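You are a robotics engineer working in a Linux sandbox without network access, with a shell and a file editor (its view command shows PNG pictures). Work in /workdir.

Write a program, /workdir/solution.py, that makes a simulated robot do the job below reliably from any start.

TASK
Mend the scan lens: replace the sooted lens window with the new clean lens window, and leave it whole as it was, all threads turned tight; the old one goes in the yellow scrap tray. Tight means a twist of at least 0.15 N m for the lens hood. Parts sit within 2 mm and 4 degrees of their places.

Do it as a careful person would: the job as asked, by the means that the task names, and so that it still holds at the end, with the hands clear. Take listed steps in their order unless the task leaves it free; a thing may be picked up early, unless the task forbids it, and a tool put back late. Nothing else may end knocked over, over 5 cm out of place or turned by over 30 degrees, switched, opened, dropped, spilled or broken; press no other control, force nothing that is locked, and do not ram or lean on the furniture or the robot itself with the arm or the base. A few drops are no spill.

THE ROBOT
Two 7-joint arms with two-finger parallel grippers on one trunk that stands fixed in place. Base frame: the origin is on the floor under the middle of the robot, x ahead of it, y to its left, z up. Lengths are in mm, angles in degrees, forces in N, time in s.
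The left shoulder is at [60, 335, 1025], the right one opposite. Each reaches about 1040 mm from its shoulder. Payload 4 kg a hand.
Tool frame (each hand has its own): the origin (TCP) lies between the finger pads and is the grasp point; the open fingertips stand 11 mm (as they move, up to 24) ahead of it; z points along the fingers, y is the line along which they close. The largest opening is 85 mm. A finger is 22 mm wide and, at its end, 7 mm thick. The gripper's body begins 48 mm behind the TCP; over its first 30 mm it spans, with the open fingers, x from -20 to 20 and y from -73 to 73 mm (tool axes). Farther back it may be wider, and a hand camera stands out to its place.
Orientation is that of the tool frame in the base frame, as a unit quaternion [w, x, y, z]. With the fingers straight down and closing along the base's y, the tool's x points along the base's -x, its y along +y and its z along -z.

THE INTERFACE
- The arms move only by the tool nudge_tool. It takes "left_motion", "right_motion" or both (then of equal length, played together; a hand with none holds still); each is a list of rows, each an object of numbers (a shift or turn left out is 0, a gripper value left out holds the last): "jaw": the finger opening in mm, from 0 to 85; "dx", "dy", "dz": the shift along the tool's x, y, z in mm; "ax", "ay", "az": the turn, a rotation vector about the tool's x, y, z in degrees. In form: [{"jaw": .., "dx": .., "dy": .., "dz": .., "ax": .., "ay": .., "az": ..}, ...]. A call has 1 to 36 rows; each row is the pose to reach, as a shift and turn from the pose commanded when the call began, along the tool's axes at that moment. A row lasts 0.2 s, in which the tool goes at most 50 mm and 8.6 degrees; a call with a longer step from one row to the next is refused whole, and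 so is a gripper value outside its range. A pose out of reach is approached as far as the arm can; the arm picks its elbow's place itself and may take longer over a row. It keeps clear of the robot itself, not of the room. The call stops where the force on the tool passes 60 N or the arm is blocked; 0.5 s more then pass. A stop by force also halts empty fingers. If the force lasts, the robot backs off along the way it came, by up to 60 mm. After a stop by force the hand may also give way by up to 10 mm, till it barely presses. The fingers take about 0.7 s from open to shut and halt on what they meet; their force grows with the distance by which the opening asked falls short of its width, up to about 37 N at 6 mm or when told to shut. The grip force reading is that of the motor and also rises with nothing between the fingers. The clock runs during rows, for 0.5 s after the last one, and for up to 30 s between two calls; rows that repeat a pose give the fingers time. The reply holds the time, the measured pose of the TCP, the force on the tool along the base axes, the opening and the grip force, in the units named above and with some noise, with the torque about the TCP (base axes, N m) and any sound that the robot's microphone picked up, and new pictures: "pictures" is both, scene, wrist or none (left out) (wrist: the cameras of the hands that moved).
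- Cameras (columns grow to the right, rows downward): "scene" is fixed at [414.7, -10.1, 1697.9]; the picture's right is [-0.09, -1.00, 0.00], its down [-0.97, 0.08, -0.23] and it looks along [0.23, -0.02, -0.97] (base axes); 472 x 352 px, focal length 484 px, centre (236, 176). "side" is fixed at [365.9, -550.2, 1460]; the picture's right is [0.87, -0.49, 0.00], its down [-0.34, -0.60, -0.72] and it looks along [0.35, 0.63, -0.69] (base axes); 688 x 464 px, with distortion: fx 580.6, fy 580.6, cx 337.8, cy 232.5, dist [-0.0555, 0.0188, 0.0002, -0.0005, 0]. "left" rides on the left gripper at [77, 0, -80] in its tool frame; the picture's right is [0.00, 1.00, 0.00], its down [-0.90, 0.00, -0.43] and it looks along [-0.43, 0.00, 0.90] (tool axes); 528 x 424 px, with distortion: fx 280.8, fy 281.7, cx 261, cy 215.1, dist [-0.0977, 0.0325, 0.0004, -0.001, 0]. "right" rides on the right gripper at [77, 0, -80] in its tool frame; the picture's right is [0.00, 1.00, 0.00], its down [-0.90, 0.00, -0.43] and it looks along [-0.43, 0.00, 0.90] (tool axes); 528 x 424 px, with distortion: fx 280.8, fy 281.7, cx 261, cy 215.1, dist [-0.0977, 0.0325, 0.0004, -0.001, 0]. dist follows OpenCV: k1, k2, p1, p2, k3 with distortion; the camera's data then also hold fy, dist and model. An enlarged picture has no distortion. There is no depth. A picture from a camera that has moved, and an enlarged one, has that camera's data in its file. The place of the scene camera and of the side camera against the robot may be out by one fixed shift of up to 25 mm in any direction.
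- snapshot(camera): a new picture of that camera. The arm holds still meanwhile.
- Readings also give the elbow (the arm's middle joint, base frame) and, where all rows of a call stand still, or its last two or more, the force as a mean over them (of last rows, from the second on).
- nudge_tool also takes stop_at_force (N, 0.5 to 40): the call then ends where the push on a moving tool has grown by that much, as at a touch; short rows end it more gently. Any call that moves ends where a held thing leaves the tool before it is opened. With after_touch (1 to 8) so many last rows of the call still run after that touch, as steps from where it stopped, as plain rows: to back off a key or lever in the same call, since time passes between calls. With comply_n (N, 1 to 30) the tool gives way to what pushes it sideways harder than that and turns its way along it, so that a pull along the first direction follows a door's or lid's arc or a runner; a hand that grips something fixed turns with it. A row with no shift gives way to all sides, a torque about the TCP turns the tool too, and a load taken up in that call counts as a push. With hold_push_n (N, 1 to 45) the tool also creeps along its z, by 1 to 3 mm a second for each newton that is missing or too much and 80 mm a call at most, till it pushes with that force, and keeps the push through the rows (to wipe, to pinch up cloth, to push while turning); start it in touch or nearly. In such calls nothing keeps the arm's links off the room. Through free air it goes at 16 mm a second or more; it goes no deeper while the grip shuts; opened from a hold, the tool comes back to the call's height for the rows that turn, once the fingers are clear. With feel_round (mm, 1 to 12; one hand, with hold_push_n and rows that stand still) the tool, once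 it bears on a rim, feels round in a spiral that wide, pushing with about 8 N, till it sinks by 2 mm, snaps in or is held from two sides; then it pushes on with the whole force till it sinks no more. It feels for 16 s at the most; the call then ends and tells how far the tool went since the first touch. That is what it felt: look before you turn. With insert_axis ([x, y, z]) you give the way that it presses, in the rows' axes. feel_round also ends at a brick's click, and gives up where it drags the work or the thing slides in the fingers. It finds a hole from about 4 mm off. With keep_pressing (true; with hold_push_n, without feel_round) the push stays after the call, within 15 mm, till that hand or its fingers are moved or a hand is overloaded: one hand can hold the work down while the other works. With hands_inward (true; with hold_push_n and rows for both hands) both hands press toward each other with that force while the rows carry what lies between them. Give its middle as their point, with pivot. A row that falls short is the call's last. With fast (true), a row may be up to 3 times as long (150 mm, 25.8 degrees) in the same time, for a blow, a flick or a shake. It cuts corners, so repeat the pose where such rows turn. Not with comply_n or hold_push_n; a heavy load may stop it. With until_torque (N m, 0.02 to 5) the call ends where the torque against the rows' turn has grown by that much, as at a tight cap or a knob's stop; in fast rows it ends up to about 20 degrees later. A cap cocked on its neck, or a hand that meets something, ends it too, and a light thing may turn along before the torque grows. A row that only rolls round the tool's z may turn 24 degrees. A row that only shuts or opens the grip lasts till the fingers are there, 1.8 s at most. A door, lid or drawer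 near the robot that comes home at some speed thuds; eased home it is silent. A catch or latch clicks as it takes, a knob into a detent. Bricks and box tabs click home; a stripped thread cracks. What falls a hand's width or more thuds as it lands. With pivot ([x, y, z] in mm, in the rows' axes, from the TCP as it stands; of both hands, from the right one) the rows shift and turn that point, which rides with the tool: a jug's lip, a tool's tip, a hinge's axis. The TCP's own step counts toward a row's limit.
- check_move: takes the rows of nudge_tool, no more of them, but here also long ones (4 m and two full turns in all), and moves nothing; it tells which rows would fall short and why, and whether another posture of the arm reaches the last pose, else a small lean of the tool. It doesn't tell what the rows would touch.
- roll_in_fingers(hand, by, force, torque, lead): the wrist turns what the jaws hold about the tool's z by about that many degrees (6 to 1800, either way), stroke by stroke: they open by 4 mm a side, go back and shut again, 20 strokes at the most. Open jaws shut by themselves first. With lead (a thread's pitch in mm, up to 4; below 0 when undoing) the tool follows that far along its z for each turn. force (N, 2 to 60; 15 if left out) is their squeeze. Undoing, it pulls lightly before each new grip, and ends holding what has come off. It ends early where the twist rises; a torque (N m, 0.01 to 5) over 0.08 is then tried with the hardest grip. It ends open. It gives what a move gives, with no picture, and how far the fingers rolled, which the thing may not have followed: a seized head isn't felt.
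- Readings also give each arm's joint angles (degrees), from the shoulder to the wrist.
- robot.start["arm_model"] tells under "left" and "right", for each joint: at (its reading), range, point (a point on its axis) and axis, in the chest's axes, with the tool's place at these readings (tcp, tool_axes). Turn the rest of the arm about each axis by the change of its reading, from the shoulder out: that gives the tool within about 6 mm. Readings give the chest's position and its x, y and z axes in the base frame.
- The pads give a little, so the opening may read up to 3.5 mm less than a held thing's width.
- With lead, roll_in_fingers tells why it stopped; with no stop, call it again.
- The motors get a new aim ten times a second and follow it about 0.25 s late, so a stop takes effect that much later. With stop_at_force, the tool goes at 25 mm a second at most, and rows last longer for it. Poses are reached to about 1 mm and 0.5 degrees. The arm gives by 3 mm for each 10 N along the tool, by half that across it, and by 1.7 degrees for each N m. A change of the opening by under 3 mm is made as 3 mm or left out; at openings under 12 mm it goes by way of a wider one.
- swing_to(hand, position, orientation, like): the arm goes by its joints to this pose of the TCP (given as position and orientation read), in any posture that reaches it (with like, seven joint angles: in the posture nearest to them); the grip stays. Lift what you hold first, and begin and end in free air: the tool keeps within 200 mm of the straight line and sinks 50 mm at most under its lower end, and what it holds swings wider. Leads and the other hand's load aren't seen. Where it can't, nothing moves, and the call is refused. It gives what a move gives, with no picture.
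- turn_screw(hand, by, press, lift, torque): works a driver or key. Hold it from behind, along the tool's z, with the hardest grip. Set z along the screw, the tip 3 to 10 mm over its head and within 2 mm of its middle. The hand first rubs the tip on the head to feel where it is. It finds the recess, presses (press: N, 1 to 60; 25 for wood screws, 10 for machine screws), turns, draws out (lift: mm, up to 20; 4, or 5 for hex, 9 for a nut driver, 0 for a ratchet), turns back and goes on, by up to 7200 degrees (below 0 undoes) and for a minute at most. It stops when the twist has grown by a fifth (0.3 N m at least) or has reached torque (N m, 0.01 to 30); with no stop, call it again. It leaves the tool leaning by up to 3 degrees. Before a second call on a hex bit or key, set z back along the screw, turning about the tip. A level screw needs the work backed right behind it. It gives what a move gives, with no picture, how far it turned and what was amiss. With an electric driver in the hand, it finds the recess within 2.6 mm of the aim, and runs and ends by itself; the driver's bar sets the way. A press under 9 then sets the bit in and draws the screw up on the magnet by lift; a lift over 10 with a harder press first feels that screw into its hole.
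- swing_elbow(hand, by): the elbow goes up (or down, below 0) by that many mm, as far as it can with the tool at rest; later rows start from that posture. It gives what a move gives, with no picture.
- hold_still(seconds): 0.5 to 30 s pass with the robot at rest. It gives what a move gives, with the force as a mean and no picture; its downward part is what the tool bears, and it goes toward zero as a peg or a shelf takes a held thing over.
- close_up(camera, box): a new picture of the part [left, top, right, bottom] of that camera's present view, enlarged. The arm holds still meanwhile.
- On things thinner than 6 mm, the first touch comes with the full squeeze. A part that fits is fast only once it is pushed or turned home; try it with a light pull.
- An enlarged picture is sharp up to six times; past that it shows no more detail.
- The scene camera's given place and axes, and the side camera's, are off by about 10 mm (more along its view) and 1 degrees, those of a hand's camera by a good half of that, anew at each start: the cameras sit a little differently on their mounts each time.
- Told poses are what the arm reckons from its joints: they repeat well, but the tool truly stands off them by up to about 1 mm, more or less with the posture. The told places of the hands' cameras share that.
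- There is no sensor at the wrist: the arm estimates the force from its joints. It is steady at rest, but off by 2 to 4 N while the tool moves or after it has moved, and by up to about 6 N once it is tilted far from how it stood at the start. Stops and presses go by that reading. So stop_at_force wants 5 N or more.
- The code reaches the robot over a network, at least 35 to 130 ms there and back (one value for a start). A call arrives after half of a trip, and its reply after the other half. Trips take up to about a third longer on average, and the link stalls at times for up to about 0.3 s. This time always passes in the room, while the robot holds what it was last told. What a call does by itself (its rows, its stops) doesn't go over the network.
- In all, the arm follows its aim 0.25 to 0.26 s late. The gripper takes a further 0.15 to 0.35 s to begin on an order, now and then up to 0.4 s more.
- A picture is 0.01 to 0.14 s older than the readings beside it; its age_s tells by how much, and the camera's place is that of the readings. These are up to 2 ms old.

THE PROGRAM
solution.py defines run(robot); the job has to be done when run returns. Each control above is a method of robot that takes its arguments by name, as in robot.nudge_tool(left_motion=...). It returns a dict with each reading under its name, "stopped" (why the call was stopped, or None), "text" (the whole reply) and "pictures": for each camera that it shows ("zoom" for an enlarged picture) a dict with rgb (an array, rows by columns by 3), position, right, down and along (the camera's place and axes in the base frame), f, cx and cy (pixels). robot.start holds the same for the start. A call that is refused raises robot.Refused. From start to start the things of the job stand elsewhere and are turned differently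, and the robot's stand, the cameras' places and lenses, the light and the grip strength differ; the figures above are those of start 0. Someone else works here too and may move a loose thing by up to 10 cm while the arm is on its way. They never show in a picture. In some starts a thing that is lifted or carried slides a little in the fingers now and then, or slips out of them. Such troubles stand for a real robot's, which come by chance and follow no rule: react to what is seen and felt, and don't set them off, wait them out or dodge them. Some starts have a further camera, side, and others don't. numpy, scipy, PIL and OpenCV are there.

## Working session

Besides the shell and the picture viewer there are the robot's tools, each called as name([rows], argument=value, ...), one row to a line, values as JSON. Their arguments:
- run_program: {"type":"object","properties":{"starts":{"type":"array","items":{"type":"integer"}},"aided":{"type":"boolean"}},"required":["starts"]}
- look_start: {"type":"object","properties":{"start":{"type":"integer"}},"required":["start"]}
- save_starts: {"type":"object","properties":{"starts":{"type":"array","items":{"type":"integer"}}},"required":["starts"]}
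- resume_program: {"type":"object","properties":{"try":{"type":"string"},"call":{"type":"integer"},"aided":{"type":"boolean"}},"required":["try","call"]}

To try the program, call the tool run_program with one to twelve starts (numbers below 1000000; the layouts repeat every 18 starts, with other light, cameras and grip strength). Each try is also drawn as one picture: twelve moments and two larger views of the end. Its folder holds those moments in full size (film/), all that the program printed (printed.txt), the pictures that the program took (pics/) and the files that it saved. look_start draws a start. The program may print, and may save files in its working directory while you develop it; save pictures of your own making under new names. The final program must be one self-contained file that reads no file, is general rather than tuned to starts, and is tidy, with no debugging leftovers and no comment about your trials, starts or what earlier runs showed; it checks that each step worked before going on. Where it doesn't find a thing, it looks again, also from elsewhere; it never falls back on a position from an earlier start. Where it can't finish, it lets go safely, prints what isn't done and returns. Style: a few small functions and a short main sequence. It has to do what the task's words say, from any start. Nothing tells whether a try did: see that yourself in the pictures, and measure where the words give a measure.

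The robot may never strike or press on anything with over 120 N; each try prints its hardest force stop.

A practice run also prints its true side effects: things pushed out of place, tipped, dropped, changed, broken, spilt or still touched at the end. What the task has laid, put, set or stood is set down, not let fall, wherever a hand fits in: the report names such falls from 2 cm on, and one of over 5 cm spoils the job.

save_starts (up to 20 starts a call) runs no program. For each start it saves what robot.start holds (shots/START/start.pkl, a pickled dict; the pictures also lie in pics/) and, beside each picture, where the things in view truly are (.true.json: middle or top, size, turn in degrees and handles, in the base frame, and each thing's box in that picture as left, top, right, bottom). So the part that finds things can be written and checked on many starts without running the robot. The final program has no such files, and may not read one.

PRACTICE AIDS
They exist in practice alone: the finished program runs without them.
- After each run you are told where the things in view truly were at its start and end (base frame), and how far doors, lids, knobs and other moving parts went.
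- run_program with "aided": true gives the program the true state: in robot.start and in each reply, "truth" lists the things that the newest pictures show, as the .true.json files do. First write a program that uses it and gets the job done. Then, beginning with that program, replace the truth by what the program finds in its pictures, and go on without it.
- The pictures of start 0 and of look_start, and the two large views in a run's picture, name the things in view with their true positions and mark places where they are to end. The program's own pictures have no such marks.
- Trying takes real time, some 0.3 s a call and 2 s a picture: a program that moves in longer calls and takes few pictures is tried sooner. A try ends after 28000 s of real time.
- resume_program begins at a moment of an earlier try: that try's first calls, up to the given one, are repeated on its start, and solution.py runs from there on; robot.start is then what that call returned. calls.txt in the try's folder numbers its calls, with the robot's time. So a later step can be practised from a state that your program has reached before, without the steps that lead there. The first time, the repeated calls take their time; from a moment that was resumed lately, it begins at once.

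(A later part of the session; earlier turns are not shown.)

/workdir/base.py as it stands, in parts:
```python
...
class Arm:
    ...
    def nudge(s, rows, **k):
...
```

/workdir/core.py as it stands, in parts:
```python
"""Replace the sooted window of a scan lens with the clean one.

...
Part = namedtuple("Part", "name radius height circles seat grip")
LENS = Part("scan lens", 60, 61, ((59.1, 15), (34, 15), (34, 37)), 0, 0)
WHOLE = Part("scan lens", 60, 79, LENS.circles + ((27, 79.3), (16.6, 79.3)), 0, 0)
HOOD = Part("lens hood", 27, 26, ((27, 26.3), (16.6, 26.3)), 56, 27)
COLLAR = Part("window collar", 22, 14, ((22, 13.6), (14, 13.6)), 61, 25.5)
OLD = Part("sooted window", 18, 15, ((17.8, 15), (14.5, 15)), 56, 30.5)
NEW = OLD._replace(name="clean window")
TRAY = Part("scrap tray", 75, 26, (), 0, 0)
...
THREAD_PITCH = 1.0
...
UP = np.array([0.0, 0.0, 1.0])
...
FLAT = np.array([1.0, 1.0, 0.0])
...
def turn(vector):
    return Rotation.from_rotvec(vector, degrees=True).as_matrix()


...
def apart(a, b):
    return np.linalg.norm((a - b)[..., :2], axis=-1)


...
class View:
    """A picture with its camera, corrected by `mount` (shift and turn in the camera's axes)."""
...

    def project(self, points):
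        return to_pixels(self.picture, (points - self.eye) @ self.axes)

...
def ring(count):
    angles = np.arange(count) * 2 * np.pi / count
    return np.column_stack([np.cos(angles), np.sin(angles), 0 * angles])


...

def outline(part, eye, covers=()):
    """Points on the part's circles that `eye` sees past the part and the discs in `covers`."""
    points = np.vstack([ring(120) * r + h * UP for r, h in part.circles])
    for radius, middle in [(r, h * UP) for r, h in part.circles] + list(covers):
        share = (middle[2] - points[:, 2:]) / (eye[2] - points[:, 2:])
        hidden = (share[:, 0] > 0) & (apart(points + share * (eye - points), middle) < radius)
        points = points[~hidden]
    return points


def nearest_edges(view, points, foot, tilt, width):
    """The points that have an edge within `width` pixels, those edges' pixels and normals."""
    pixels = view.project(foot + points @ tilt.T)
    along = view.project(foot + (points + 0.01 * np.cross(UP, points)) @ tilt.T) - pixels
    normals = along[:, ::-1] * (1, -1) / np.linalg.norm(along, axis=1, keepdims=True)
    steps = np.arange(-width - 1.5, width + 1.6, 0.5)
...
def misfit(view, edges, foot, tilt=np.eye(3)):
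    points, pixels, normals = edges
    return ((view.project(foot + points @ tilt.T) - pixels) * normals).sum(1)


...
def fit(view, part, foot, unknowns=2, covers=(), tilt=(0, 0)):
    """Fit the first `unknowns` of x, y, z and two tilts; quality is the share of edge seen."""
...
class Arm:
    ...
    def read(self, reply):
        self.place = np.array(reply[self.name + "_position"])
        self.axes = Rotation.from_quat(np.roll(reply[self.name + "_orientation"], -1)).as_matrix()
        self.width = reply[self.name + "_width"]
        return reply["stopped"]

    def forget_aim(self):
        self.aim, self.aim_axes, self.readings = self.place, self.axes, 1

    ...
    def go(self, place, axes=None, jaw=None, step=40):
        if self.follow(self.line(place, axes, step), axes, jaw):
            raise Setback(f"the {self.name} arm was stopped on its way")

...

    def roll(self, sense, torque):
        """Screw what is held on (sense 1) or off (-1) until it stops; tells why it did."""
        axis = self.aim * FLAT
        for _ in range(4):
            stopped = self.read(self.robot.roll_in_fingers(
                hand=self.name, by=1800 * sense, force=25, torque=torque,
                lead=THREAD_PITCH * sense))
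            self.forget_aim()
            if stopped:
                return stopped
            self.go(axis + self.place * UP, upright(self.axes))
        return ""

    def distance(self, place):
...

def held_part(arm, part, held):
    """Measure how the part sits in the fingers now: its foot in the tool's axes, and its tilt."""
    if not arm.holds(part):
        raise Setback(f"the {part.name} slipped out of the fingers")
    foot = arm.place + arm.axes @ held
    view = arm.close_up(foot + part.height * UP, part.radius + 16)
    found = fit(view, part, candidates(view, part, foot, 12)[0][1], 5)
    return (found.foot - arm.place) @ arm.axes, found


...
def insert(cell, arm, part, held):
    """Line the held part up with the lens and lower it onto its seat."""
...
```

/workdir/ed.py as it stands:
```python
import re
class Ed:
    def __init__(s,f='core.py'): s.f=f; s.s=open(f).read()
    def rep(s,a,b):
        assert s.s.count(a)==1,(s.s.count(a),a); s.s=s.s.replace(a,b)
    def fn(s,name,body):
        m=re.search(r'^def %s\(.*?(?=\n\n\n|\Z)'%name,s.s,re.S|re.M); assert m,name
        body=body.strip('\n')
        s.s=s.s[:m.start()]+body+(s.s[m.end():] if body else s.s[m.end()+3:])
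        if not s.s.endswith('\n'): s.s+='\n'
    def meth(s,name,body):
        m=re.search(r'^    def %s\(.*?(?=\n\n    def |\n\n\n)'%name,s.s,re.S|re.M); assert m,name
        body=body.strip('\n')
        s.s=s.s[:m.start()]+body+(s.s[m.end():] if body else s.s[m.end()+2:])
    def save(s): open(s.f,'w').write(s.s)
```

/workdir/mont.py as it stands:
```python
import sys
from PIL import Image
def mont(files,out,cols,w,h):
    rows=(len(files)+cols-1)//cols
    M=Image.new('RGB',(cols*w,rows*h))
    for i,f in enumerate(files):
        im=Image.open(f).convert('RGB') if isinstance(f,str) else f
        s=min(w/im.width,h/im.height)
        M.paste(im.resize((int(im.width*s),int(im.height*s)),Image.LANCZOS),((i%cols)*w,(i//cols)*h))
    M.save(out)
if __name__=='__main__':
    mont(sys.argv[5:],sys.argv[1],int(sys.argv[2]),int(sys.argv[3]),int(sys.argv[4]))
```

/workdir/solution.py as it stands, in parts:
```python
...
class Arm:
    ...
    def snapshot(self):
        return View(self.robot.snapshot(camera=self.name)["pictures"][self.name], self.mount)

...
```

View /workdir/runs/010_start1/film.png

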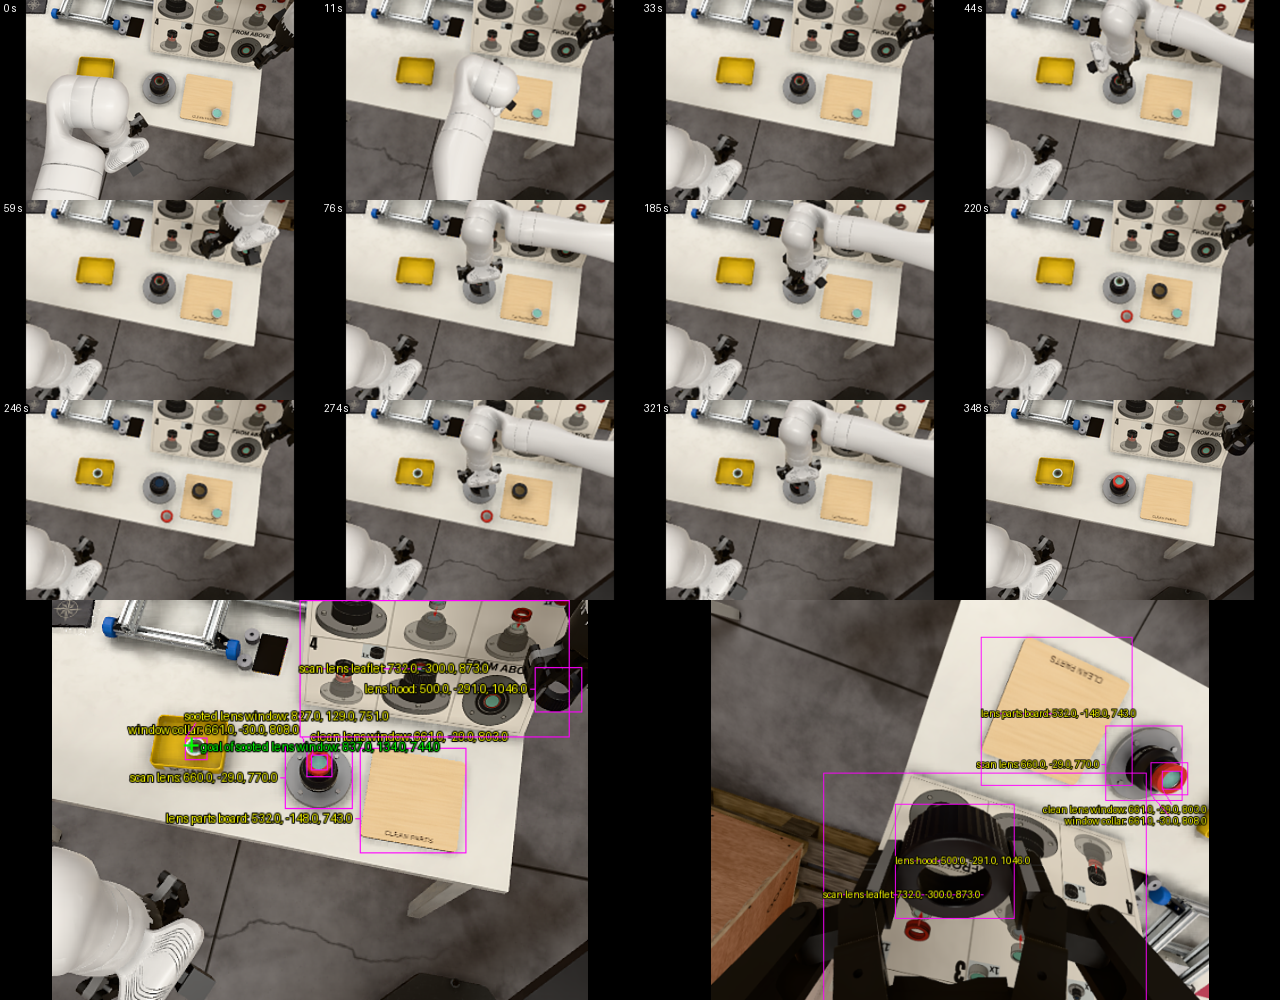

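```bash
cd /workdir && cat base.py | head -80; ls e*.py; grep -n "roll_in" e*.py | cut -c1-200; grep -rh "come off" runs/00[1-5]*/printed.txt | cut -c1-300 | head
```

```text
import numpy as np, cv2, pickle
from scipy.spatial.transform import Rotation as Rot
DOWN = np.diag([-1.0, 1.0, -1.0])
def rz(d): return Rot.from_euler('z', d, degrees=True).as_matrix()
def ry(d): return Rot.from_euler('y', d, degrees=True).as_matrix()
class Arm:
    def __init__(s, robot, hand):
        s.robot, s.hand = robot, hand
        s.take(robot.start)
        if not hasattr(s,'p'): s.take(robot.hold_still(seconds=0.5))
        s.sync()
    def sync(s):
        s.cp, s.cR = s.p.copy(), s.R.copy()
    def take(s, r):
        s.r = r
        h = s.hand
        if h+'_position' not in r: return r
        s.p = np.array(r[h+'_position']); q = r[h+'_orientation']
        s.R = Rot.from_quat([*q[1:], q[0]]).as_matrix()
        s.w = r[h+'_width']; s.F = np.array(r[h+'_contact_force']); s.T = np.array(r[h+'_torque'])
        return r
    def rows(s, p, R=None, jaw=None, step=45, turn=8):
        R = s.cR if R is None else R
        d = s.cR.T @ (np.array(p) - s.cp)
        a = Rot.from_matrix(s.cR.T @ R).as_rotvec(degrees=True)
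        n = int(max(1, np.ceil(np.linalg.norm(d)/step), np.ceil(np.linalg.norm(a)/turn)))
        rows = [dict(zip(('dx','dy','dz','ax','ay','az'), map(float, np.r_[d, a]*(i+1)/n))) for i in range(n)]
        if jaw is not None:
            for r in rows: r['jaw'] = jaw
        return rows
    def nudge(s, rows, **k):
        r = s.take(s.robot.nudge_tool(**{s.hand+'_motion': rows}, **k))
        d = s.cR @ np.array([rows[-1].get(c,0.) for c in ('dx','dy','dz')]); a = np.array([rows[-1].get(c,0.) for c in ('ax','ay','az')])
        if r['stopped']:
            if d@d > 0: d = d*((s.p-s.cp)@d)/(d@d)
            if a@a > 0: a = a*(Rot.from_matrix(s.cR.T@s.R).as_rotvec(degrees=True)@a)/(a@a)
        s.cp = s.cp + d; s.cR = s.cR @ Rot.from_rotvec(a, degrees=True).as_matrix()
        if 'hold_push_n' in k: s.cp[2] = s.p[2]
        return r
    def go(s, p, R=None, jaw=None, step=45, turn=8, **k):
        return s.nudge(s.rows(p, R, jaw, step, turn), **k)
    def log(s, tag):
        h=s.hand
        print(tag, 't', s.r.get('clock'), 'p', s.p, 'rv', np.round(Rot.from_matrix(s.R@DOWN.T).as_rotvec(degrees=True),1), 'w', s.w, 'g', s.r[h+'_finger_force'], 'F', s.F, 'T', s.T, 'j7', s.r[h+'_joint angles'][6], 'stop', s.r['stopped'])
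def project(pic, P):
    d = np.atleast_2d(P) - pic['position']
    z = d @ pic['along']
    x, y = d @ pic['right']/z, d @ pic['down']/z
    if pic.get('dist') is not None:
        k1,k2,p1,p2,k3 = pic['dist']; r2 = x*x+y*y; g = 1+k1*r2+k2*r2*r2+k3*r2**3
        x, y = x*g+2*p1*x*y+p2*(r2+2*x*x), y*g+p1*(r2+2*y*y)+2*p2*x*y
    return np.c_[pic['cx']+pic['f']*x, pic['cy']+pic.get('fy', pic['f'])*y]
def zoom(robot, cam, pic, P, rad):
    u, v = project(pic, P)[0]
    h = rad*pic['f']/((np.array(P)-pic['position'])@pic['along'])
    H,W = pic['rgb'].shape[:2]
    box = [int(max(0,u-h)), int(max(0,v-h)), int(min(W,u+h)), int(min(H,v+h))]
    return robot.close_up(camera=cam, box=box)
def truth(r):
    return {t['name']: t for t in r['truth']} if isinstance(r['truth'], list) else r['truth']
def tr(robot, cam='right'):
    r = robot.snapshot(camera=cam)
    for t in r.get('truth', []):
        if t['name'] in ('scan lens','clean lens window','window collar','lens hood','sooted lens window'):
            print('     ', t['name'], t['centre'], t['yaw'], t['tilt'], t['foot_top_z'])
    return r['pictures'][cam]
def extra(r):
    print('   >>', [l for l in r['text'].split('\n') if not l.startswith(('left_','right_','chest','clock'))], [k for k in r if not k.startswith(('left_','right_','chest','clock'))])
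e1.py
e2.py
e3.py
e4.py
e5.py
e6.py
e7.py
ed.py
e2.py:12:        r = A.take(robot.roll_in_fingers(hand='right', by=-240, force=30, lead=-1.5, torque=0.8)); A.log('roll'); extra(r)
e6.py:21:    r=A.take(robot.roll_in_fingers(hand=h,by=240,lead=1,torque=0.25,force=30)); lg('roll'); print(r['stopped'])
e7.py:20:            r=A.take(robot.roll_in_fingers(hand=h,by=150,lead=1,torque=th,force=20)); lg(th); print(r['clock'], A.p)
roll t 133.8 p [658.5  23.7 828.6] rv [ 0.  -0.1 10.7] w 53.6 g 36.7 F [ 0.1 -0.9  0.4] T [ 0.09  0.07 -0.1 ] j7 152.5 stop it has come off its thread and is still held
   >> ['fingers rolled: -130.0', 'strokes: 2', 'stopped: it has come off its thread and is still held'] ['stopped', 'text', 'fingers rolled', 'strokes', 'truth', 'pictures']
```

```bash
cd /workdir && cat > e8.py <<'EOF'
np.set_printoptions(suppress=True, precision=2)
def tr(robot, cam):
    r = robot.snapshot(camera=cam)
    print('   ', *[(t['name'][-4:], t['centre'], t['yaw'], t['tilt']) for t in r.get('truth', []) if t['name'] in ('scan lens','lens hood')])
def run(robot):
    A = Arm(robot,'left')
    def lg(t): print(t, A.p, A.w, A.F, A.T, A.r['left_joint angles'][6], (A.r['stopped'] or '')[:60])
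    if robot.start['clock'] > 150:
        A.nudge([dict(jaw=40)]); lg('shut'); tr(robot,'left')
        for i in range(5):
            A.nudge([dict(dz=-2)]); lg('up')
            tr(robot,'left')
    else:
        for k in range(5):
            A.nudge([dict(jaw=66)])
            j = A.r['left_joint angles'][6]
            A.nudge([dict(az=(150-j)*(i+1)/15) for i in range(15)])
            A.nudge([dict(jaw=40)])
            A.nudge([dict(az=-15*(i+1), dz=-(i+1)*15/360) for i in range(20)]); lg(k); tr(robot,'left')
        for i in range(3):
            A.nudge([dict(dz=-3)]); lg('up')
            tr(robot,'left')
EOF
cat base.py e8.py > solution.py
```

```text
(no output)
```

resume_program(try="runs/010_start0", call=64, aided=true)

```text
start 0: the program ran to its end; ended at 201 s after 12 calls; force stops 0; side effects: lens hood is still touched; picture: runs/011_start0/film.png
truly, at the start (base frame, mm): scan lens middle [659.0, 24.0, 770.0], turned -92.0 degrees; clean lens window middle [619.0, -230.0, 753.0], turned -103.0 degrees; window collar middle [659.0, 24.0, 808.0], turned -92.0 degrees; lens hood middle [659.0, 24.0, 806.0], turned -92.0 degrees; sooted lens window middle [659.0, 24.0, 803.0], turned -92.0 degrees; lens scrap top [653.0, 195.0, 744.0], turned -75.0 degrees; yellow scrap tray middle [653.0, 195.0, 753.0], turned -75.0 degrees; lens parts board middle [606.0, -238.0, 743.0], turned -90.0 degrees
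truly, at the end (base frame, mm): scan lens middle [658.0, 24.0, 770.0], turned -78.0 degrees; clean lens window middle [619.0, -230.0, 753.0], turned -103.0 degrees; window collar middle [659.0, 24.0, 808.0], turned -78.0 degrees; lens hood middle [659.0, 24.0, 818.0], turned 41.0 degrees; sooted lens window middle [659.0, 24.0, 803.0], turned -78.0 degrees; lens scrap top [653.0, 195.0, 744.0], turned -75.0 degrees; yellow scrap tray middle [653.0, 195.0, 753.0], turned -75.0 degrees; grey spacer middle [838.0, 184.0, 748.0], turned -90.0 degrees; metal card middle [869.0, 141.0, 743.0], turned -90.0 degrees; scan lens leaflet middle [890.0, -140.0, 873.0], turned -90.0 degrees; lens parts board middle [606.0, -238.0, 743.0], turned -90.0 degrees; grey spacer middle [897.0, 184.0, 748.0], turned -90.0 degrees; filter plug middle [770.0, -341.0, 628.0], turned 0.0 degrees
shut [658.1  23.2 824.2] 54.1 [-0.4 -0.6  0.2] [0.02 0.04 0.07] -15.4 
    ('lens', [658.0, 24.0, 770.0], -78.0, 0) ('hood', [658.0, 24.0, 809.0], 41.0, 0)
up [658.1  23.2 824.2] 54.1 [ 0.7 -1.3 -3.9] [0.   0.   0.07] -15.5 
    ('lens', [658.0, 24.0, 770.0], -78.0, 0) ('hood', [658.0, 24.0, 809.0], 41.0, 0)
up [658.5  23.  828.4] 54.1 [ 0.3 -0.3 -0.7] [-0.1  -0.03  0.09] -15.5 
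    ('lens', [658.0, 24.0, 770.0], -78.0, 0) ('hood', [659.0, 24.0, 813.0], 41.0, 0)
up [658.5  23.1 830.3] 54.1 [ 0.1 -0.8 -0.7] [ 0.   -0.08  0.1 ] -15.5 
    ('lens', [658.0, 24.0, 770.0], -78.0, 0) ('hood', [659.0, 24.0, 815.0], 41.0, 0)
up [658.5  23.  832.2] 54.1 [-0.4 -1.3 -1.1] [ 0.01 -0.15  0.14] -15.5 
    ('lens', [658.0, 24.0, 770.0], -78.0, 0) ('hood', [659.0, 24.0, 816.0], 41.0, 0)
up [658.6  23.  834.1] 54.1 [-0.3 -0.8 -1.4] [ 0.04 -0.18  0.02] -15.5 
    ('lens', [658.0, 24.0, 770.0], -78.0, 0) ('hood', [659.0, 24.0, 818.0], 41.0, 0)
```

resume_program(try="runs/010_start0", call=61, aided=true)

```text
start 0: the program ran to its end; ended at 140 s after 31 calls; force stops 0; side effects: lens hood is still touched; picture: runs/012_start0/film.png
truly, at the start (base frame, mm): scan lens middle [659.0, 24.0, 770.0], turned -92.0 degrees; clean lens window middle [619.0, -230.0, 753.0], turned -103.0 degrees; window collar middle [659.0, 24.0, 808.0], turned -92.0 degrees; lens hood middle [659.0, 24.0, 806.0], turned -92.0 degrees; sooted lens window middle [659.0, 24.0, 803.0], turned -92.0 degrees; lens scrap top [653.0, 195.0, 744.0], turned -75.0 degrees; yellow scrap tray middle [653.0, 195.0, 753.0], turned -75.0 degrees; lens parts board middle [606.0, -238.0, 743.0], turned -90.0 degrees
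truly, at the end (base frame, mm): scan lens middle [659.0, 24.0, 770.0], turned -91.0 degrees; clean lens window middle [619.0, -230.0, 753.0], turned -103.0 degrees; window collar middle [659.0, 24.0, 808.0], turned -91.0 degrees; lens hood middle [659.0, 25.0, 818.0], turned -31.0 degrees; sooted lens window middle [659.0, 24.0, 803.0], turned -91.0 degrees; lens scrap top [653.0, 195.0, 744.0], turned -75.0 degrees; yellow scrap tray middle [653.0, 195.0, 753.0], turned -75.0 degrees; grey spacer middle [838.0, 184.0, 748.0], turned -90.0 degrees; metal card middle [869.0, 141.0, 743.0], turned -90.0 degrees; metal card middle [868.0, 140.0, 740.0], turned -90.0 degrees; metal card middle [869.0, 141.0, 742.0], turned -90.0 degrees; metal card middle [869.0, 141.0, 741.0], turned -91.0 degrees; scan lens leaflet middle [890.0, -140.0, 873.0], turned -90.0 degrees; lens parts board middle [606.0, -238.0, 743.0], turned -90.0 degrees; grey spacer middle [897.0, 184.0, 748.0], turned -90.0 degrees; filter plug middle [770.0, -341.0, 628.0], turned 0.0 degrees
0 [658.2  23.3 820.6] 54.1 [-3.8 -4.2  1.6] [ 0.48 -0.58  0.08] -122.2 
    ('lens', [659.0, 24.0, 771.0], -92.0, 0) ('hood', [659.0, 24.0, 806.0], -152.0, 0)
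1 [658.2  23.3 821.4] 53.6 [-0.8 -2.7  1.5] [ 0.45 -0.32  0.14] -147.4 
    ('lens', [659.0, 24.0, 770.0], -92.0, 0) ('hood', [659.0, 24.0, 807.0], 149.0, 0)
2 [658.5  23.4 821.6] 54.1 [-1.  -1.1 -1.9] [ 0.12 -0.11  0.07] -149.3 
    ('lens', [659.0, 24.0, 770.0], -91.0, 0) ('hood', [659.0, 24.0, 808.0], 89.0, 0)
3 [658.3  23.2 823. ] 53.6 [ 0.1 -2.   1.1] [0.2  0.16 0.06] -149.9 
    ('lens', [659.0, 24.0, 770.0], -91.0, 0) ('hood', [659.0, 24.0, 809.0], 29.0, 0)
4 [658.4  23.8 823.8] 54.1 [ 0.3 -1.5 -0.1] [0.05 0.12 0.12] -152.4 
    ('lens', [659.0, 24.0, 770.0], -91.0, 0) ('hood', [659.0, 25.0, 809.0], -31.0, 0)
up [658.3  23.9 827. ] 54.1 [-0.3 -1.5 -1.1] [ 0.04  0.05 -0.05] -152.5 
    ('lens', [659.0, 24.0, 770.0], -91.0, 0) ('hood', [659.0, 25.0, 812.0], -31.0, 0)
up [658.4  24.  829.7] 54.1 [ 0.  -1.8 -1.2] [0.21 0.03 0.  ] -152.6 
    ('lens', [659.0, 24.0, 770.0], -91.0, 0) ('hood', [659.0, 25.0, 815.0], -31.0, 0)
up [658.4  23.8 833.1] 54.1 [ 0.2 -1.  -0.9] [0.09 0.04 0.06] -152.7 
    ('lens', [659.0, 24.0, 770.0], -91.0, 0) ('hood', [659.0, 25.0, 818.0], -31.0, 0)
```

```bash
cd /workdir && cat > show.py <<'EOF'
import sys, pickle, numpy as np, cv2
from PIL import Image
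import core
from core import *
from mont import mont
np.set_printoptions(suppress=True, precision=2, linewidth=200)
PARTS={'scan lens':LENS,'scan lens+':WHOLE,'lens hood':HOOD,'window collar':COLLAR,'sooted window':OLD,'clean window':NEW}
def load(run):
    d=pickle.load(open(f'runs/{run}/data.pkl','rb'))
    P={p['id']:p for p in d['pics']}
    return P,d['fits']
def view(P,f):
    p=dict(P[f['pic']]); p['rgb']=cv2.imdecode(p['png'],1)
    v=View(p,np.zeros(6)); v.eye=f['eye']; v.axes=f['axes']; return v
def draw(v,part=None,res=None,gamma=1,txt='',col=(0,255,0),im=None):
    if im is None: im=(255*(v.picture['rgb']/255.)**gamma).astype(np.uint8).copy()
    if part is not None:
        T=turn(res[1]); pts=outline(part,(v.eye-res[0])@T)
        for u in v.project(res[0]+pts@T.T)[::2]: cv2.circle(im,(int(round(u[0])),int(round(u[1]))),1,col,-1)
    cv2.putText(im,txt,(5,20),0,0.7,(255,255,0),2)
    return im
if __name__=='__main__':
    ims=[]
    for a in sys.argv[2:]:
        if '_' in a: P,F=load(a); continue
        i=int(a); fs=[f for f in F if f['pic']==i]
        if fs: f=fs[-1]; ims.append(Image.fromarray(draw(view(P,f),f.get('obj') and Part(*f['obj']) or PARTS[f['part']],f['res'],0.7,a)))
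        else: ims.append(Image.fromarray(cv2.imdecode(P[i]['png'],1)))
    n=int(sys.argv[1]); w=1500//n
    mont(ims,'/tmp/m.png',n,w,w if len(ims)>n or n>2 else w*424//528)
EOF
python3 show.py 4 010_start1 70 176 184 200 85 149 101 120 128 122 151 178
```

```text
(no output)
```

View /tmp/m.png

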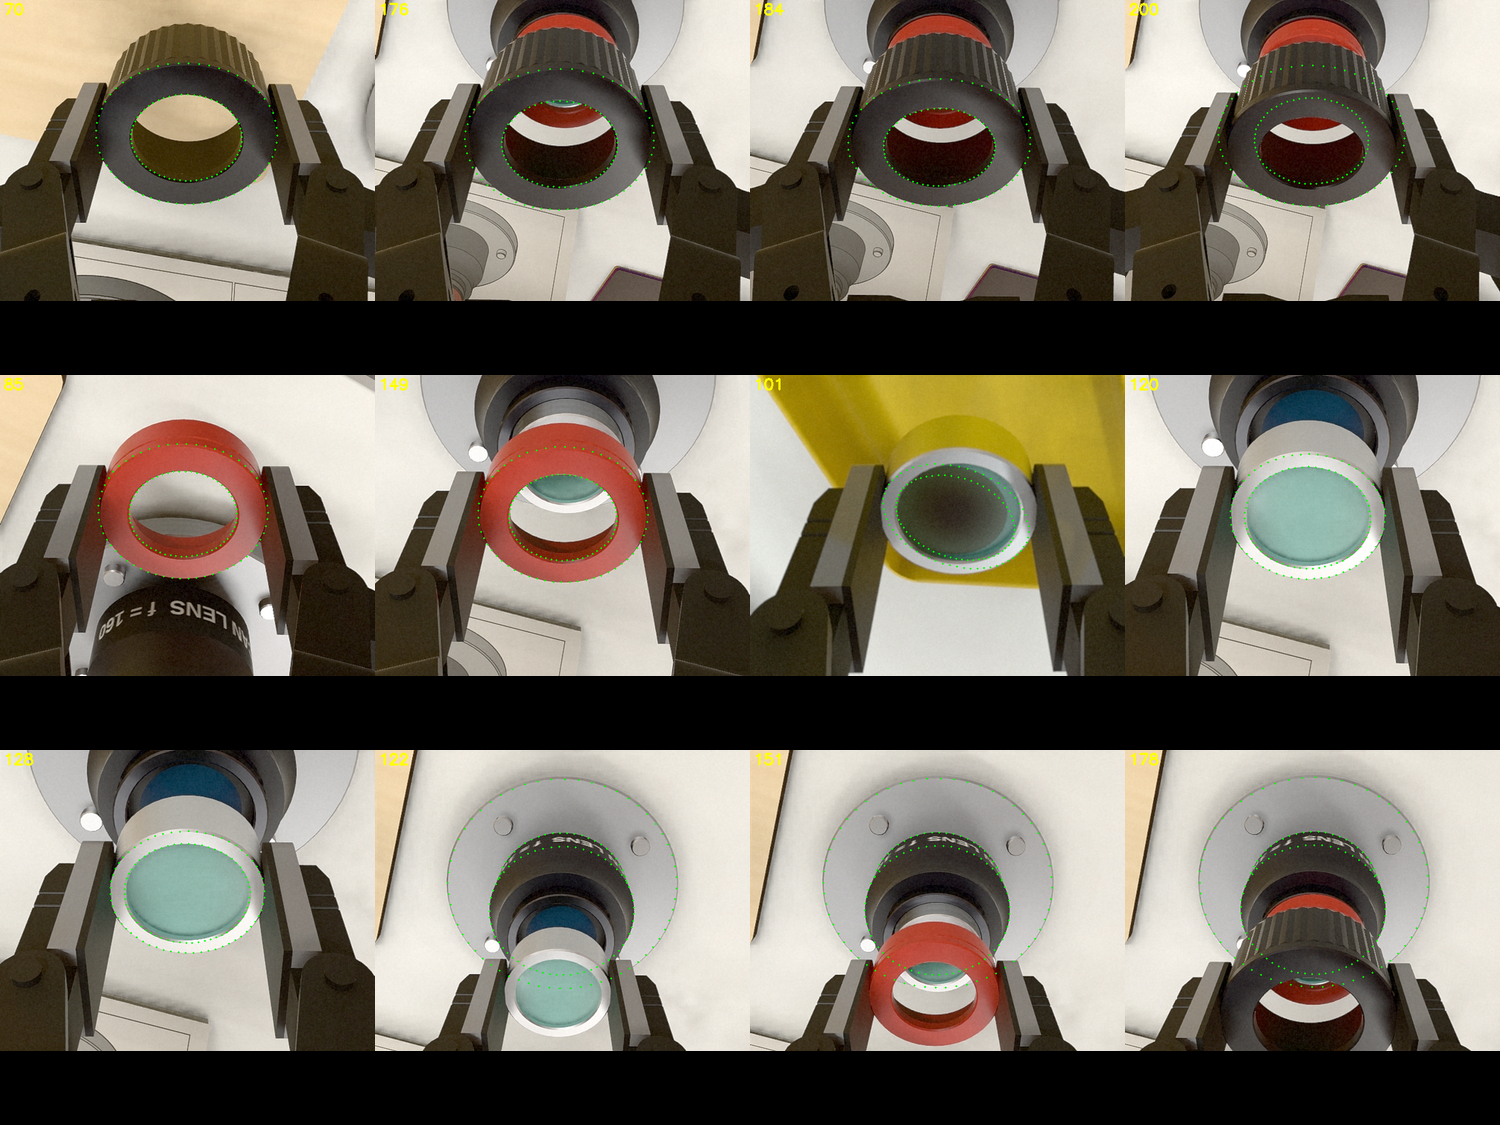

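```bash
cd /workdir && cat > p2.py <<'EOF'
from ed import Ed
e=Ed('core.py')
e.fn('upright','')
e.meth('roll','''
    def roll(self, sense, torque):
        """Screw on (sense 1) or off (-1) for a while, then unwind. Gives the stop and the angle."""
        axis, axes, wrist = self.aim * FLAT, self.aim_axes, self.wrist
        reply = self.robot.roll_in_fingers(hand=self.name, by=1800 * sense, force=25,
                                           torque=torque, lead=THREAD_PITCH * sense)
        self.read(reply)
        self.forget_aim()
        place = axis + self.place * UP
        for angle in np.linspace(self.wrist - wrist, 0, 3):
            self.go(place, axes @ turn(angle * UP))
        return reply["stopped"] or "", abs(reply["fingers rolled"])
''')
e.rep('''        self.width = reply[self.name + "_width"]
''','''        self.width = reply[self.name + "_width"]
        self.wrist = reply[self.name + "_joint angles"][6]
''')
e.rep('((27, 26.3), (16.6, 26.3))','((27, 26.3), (16.6, 26.3), (27, 0))')
e.rep('((22, 13.6), (14, 13.6))','((22, 13.6), (14, 13.6), (22, 0))')
e.rep('((17.8, 15), (14.5, 15))','((17.8, 15), (14.5, 15), (17.8, 0))')
e.fn('outline','''
def outline(part, eye, covers=()):
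    """Points on the part's circles that `eye` sees past the part and the discs in `covers`."""
    points = []
    for radius, height in part.circles:
        circle = ring(120) * radius + height * UP
        walled = any(r == radius and h > height for r, h in part.circles)
        points.append(circle[ring(120) @ eye > radius] if walled else circle)
    points = np.vstack(points)
    for radius, middle in [(r, h * UP) for r, h in part.circles] + list(covers):
        share = (middle[2] - points[:, 2:]) / (eye[2] - points[:, 2:])
        hidden = (share[:, 0] > 0) & (apart(points + share * (eye - points), middle) < radius)
        points = points[~hidden]
    return points
''')
e.rep('''    def project(self, points):''','''    def in_frame(self, origin, axes):
        self.eye, self.axes = (self.eye - origin) @ axes, axes.T @ self.axes
        return self

    def project(self, points):''')
e.save()
EOF
cp core.py core_old.py; python3 p2.py
cat > shape.py <<'EOF'
from show import *
import glob
# fit the shapes: per-circle radial/height residuals with free 5-dof poses
def collect(name):
    out=[]
    for r in sorted(glob.glob('runs/01*/data.pkl')):
        P,F=load(r.split('/')[1]); seen=set()
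        for f in F:
            if f['part'] in name and f['res'][2]>0.55 and f['stack'][-1] in('measure','held_part') and f['pic'] not in seen:
                seen.add(f['pic']); out.append((view(P,f),f,r.split('/')[1]))
    return out
for names,part in ((('lens hood',),HOOD),(('window collar',),COLLAR),(('clean window','sooted window'),NEW)):
    print(part.name)
    for v,f,r in collect(names):
        top=part._replace(circles=part.circles[:2])
        res=fit(v,top,f['res'][0],3)
        s=''
        for rr,h in part.circles:
            pts=outline(part,v.eye-res.foot); pts=pts[(abs(pts[:,2]-h)<.01)&(abs(np.hypot(*pts[:,:2].T)-rr)<.01)]
            E=nearest_edges(v,pts,res.foot,np.eye(3),5)
            if len(E[0])<5: s+=' | -'; continue
            m=misfit(v,E,res.foot)
            dr=misfit(v,(E[0]*[1+1/rr,1+1/rr,1],E[1],E[2]),res.foot)-m
            dh=misfit(v,(E[0]+UP,E[1],E[2]),res.foot)-m
            s+=f' | n {len(m)}/{len(pts)} dr {np.median(-m/dr):.2f} iqr {np.subtract(*np.percentile(m/dr,[75,25])):.2f}'
            if h==0: s+=' lsq(dr,dh) '+str(least_squares(lambda x:m+x[0]*dr+x[1]*dh,[0,0],loss='cauchy',f_scale=.5).x)
        print(' ',r,f['pic'],f['stack'][-1][:4],round(res.foot[2]),s)
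EOF
python3 shape.py
```

```text
lens hood
  010_start0 58 meas 793  | n 113/120 dr -0.00 iqr 0.04 | n 91/120 dr 0.01 iqr 0.59 | n 31/46 dr 0.81 iqr 1.13 lsq(dr,dh) [1.15 4.7 ]
  010_start1 60 meas 792  | n 109/120 dr 0.02 iqr 0.10 | n 97/120 dr -0.08 iqr 0.62 | n 38/47 dr -0.07 iqr 1.24 lsq(dr,dh) [1.16 4.69]
  010_start1 70 held 774  | n 101/120 dr 0.02 iqr 0.09 | n 100/120 dr -0.00 iqr 0.78 | n 33/47 dr -0.56 iqr 0.37 lsq(dr,dh) [-0.07  1.44]
  010_start1 169 meas 746  | n 118/120 dr 0.00 iqr 0.07 | n 100/120 dr 0.46 iqr 0.65 | n 33/47 dr -0.49 iqr 0.41 lsq(dr,dh) [-0.16  1.91]
  010_start14 75 meas 793  | n 110/120 dr -0.01 iqr 0.10 | n 103/120 dr -0.04 iqr 0.67 | n 33/47 dr -0.13 iqr 1.31 lsq(dr,dh) [1.13 4.93]
  010_start16 58 meas 794  | n 108/120 dr -0.02 iqr 0.09 | n 106/120 dr 0.02 iqr 0.65 | n 30/47 dr 0.86 iqr 1.29 lsq(dr,dh) [1.07 4.34]
  010_start4 60 meas 792  | n 112/120 dr 0.00 iqr 0.06 | n 100/120 dr -0.05 iqr 0.63 | n 37/47 dr 0.84 iqr 1.10 lsq(dr,dh) [1.06 4.11]
  010_start5 62 meas 792  | n 114/120 dr 0.01 iqr 0.08 | n 91/120 dr -0.09 iqr 0.71 | n 31/46 dr -0.22 iqr 1.28 lsq(dr,dh) [0.05 1.4 ]
  010_start7 58 meas 793  | n 114/120 dr -0.02 iqr 0.11 | n 102/120 dr 0.43 iqr 0.66 | n 38/47 dr 0.89 iqr 1.20 lsq(dr,dh) [1.13 4.46]
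window collar
  010_start1 78 meas 801  | n 101/120 dr -0.04 iqr 0.07 | n 87/120 dr 0.04 iqr 0.11 | n 42/49 dr -0.29 iqr 0.19 lsq(dr,dh) [0.02 1.13]
  010_start1 85 held 789  | n 99/120 dr -0.07 iqr 0.20 | n 100/120 dr 0.07 iqr 0.85 | n 38/50 dr -0.42 iqr 0.29 lsq(dr,dh) [-0.08  1.01]
  010_start1 142 meas 739  | n 115/120 dr -0.03 iqr 0.04 | n 93/120 dr 0.09 iqr 0.07 | n 43/50 dr -0.25 iqr 0.11 lsq(dr,dh) [-0.09  0.68]
  010_start1 149 held 823  | n 100/120 dr -0.06 iqr 0.10 | n 92/120 dr 0.08 iqr 0.08 | n 40/49 dr -0.40 iqr 0.41 lsq(dr,dh) [-0.03  1.11]
  010_start1 159 meas 801  | n 103/120 dr -0.04 iqr 0.08 | n 94/120 dr 0.06 iqr 0.05 | n 41/49 dr -0.27 iqr 0.24 lsq(dr,dh) [0.06 1.13]
clean window
  010_start1 94 meas 796  | n 89/120 dr -0.01 iqr 0.25 | n 101/120 dr 0.02 iqr 0.07 | n 27/51 dr -0.71 iqr 0.69 lsq(dr,dh) [-0.04  2.21]
  010_start1 107 meas 743  | n 107/120 dr -0.03 iqr 0.07 | n 109/120 dr 0.04 iqr 0.09 | n 42/54 dr 0.22 iqr 0.08 lsq(dr,dh) [0.36 0.24]
  010_start1 113 meas 745  | n 113/120 dr -0.04 iqr 0.04 | n 100/120 dr 0.17 iqr 0.04 | n 37/52 dr 0.38 iqr 0.07 lsq(dr,dh) [0.45 0.28]
  010_start1 120 held 822  | n 105/120 dr -0.03 iqr 0.12 | n 99/120 dr 0.15 iqr 0.11 | n 39/52 dr 0.31 iqr 0.06 lsq(dr,dh) [0.4 0.2]
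  010_start1 128 held 821  | n 113/120 dr -0.04 iqr 0.23 | n 104/120 dr 0.09 iqr 0.22 | n 33/52 dr 0.69 iqr 0.09 lsq(dr,dh) [0.79 0.2 ]
  010_start1 138 meas 796  | n 102/120 dr -0.11 iqr 0.11 | n 116/120 dr 0.04 iqr 0.07 | n 28/52 dr -0.47 iqr 1.08 lsq(dr,dh) [0.92 4.83]
```

```bash
cd /workdir && cat > /tmp/a.py <<'EOF'
import sys; sys.path.insert(0,'/workdir')
from show import *
P,F=load('010_start1'); ims=[]
for i,g in ((176,.45),(169,.45),(60,.45),(149,.8),(120,1.5),(138,1)):
    im=cv2.imdecode(P[i]['png'],1); h,w=im.shape[:2]
    im=(255*(im/255.)**g).astype(np.uint8)[h//2-150:h//2+150,w//2-150:w//2+150]
    ims.append(Image.fromarray(cv2.resize(im,(500,500),interpolation=cv2.INTER_CUBIC)))
mont(ims,'/tmp/m.png',3,500,500)
EOF
python3 /tmp/a.py
```

```text
(no output)
```

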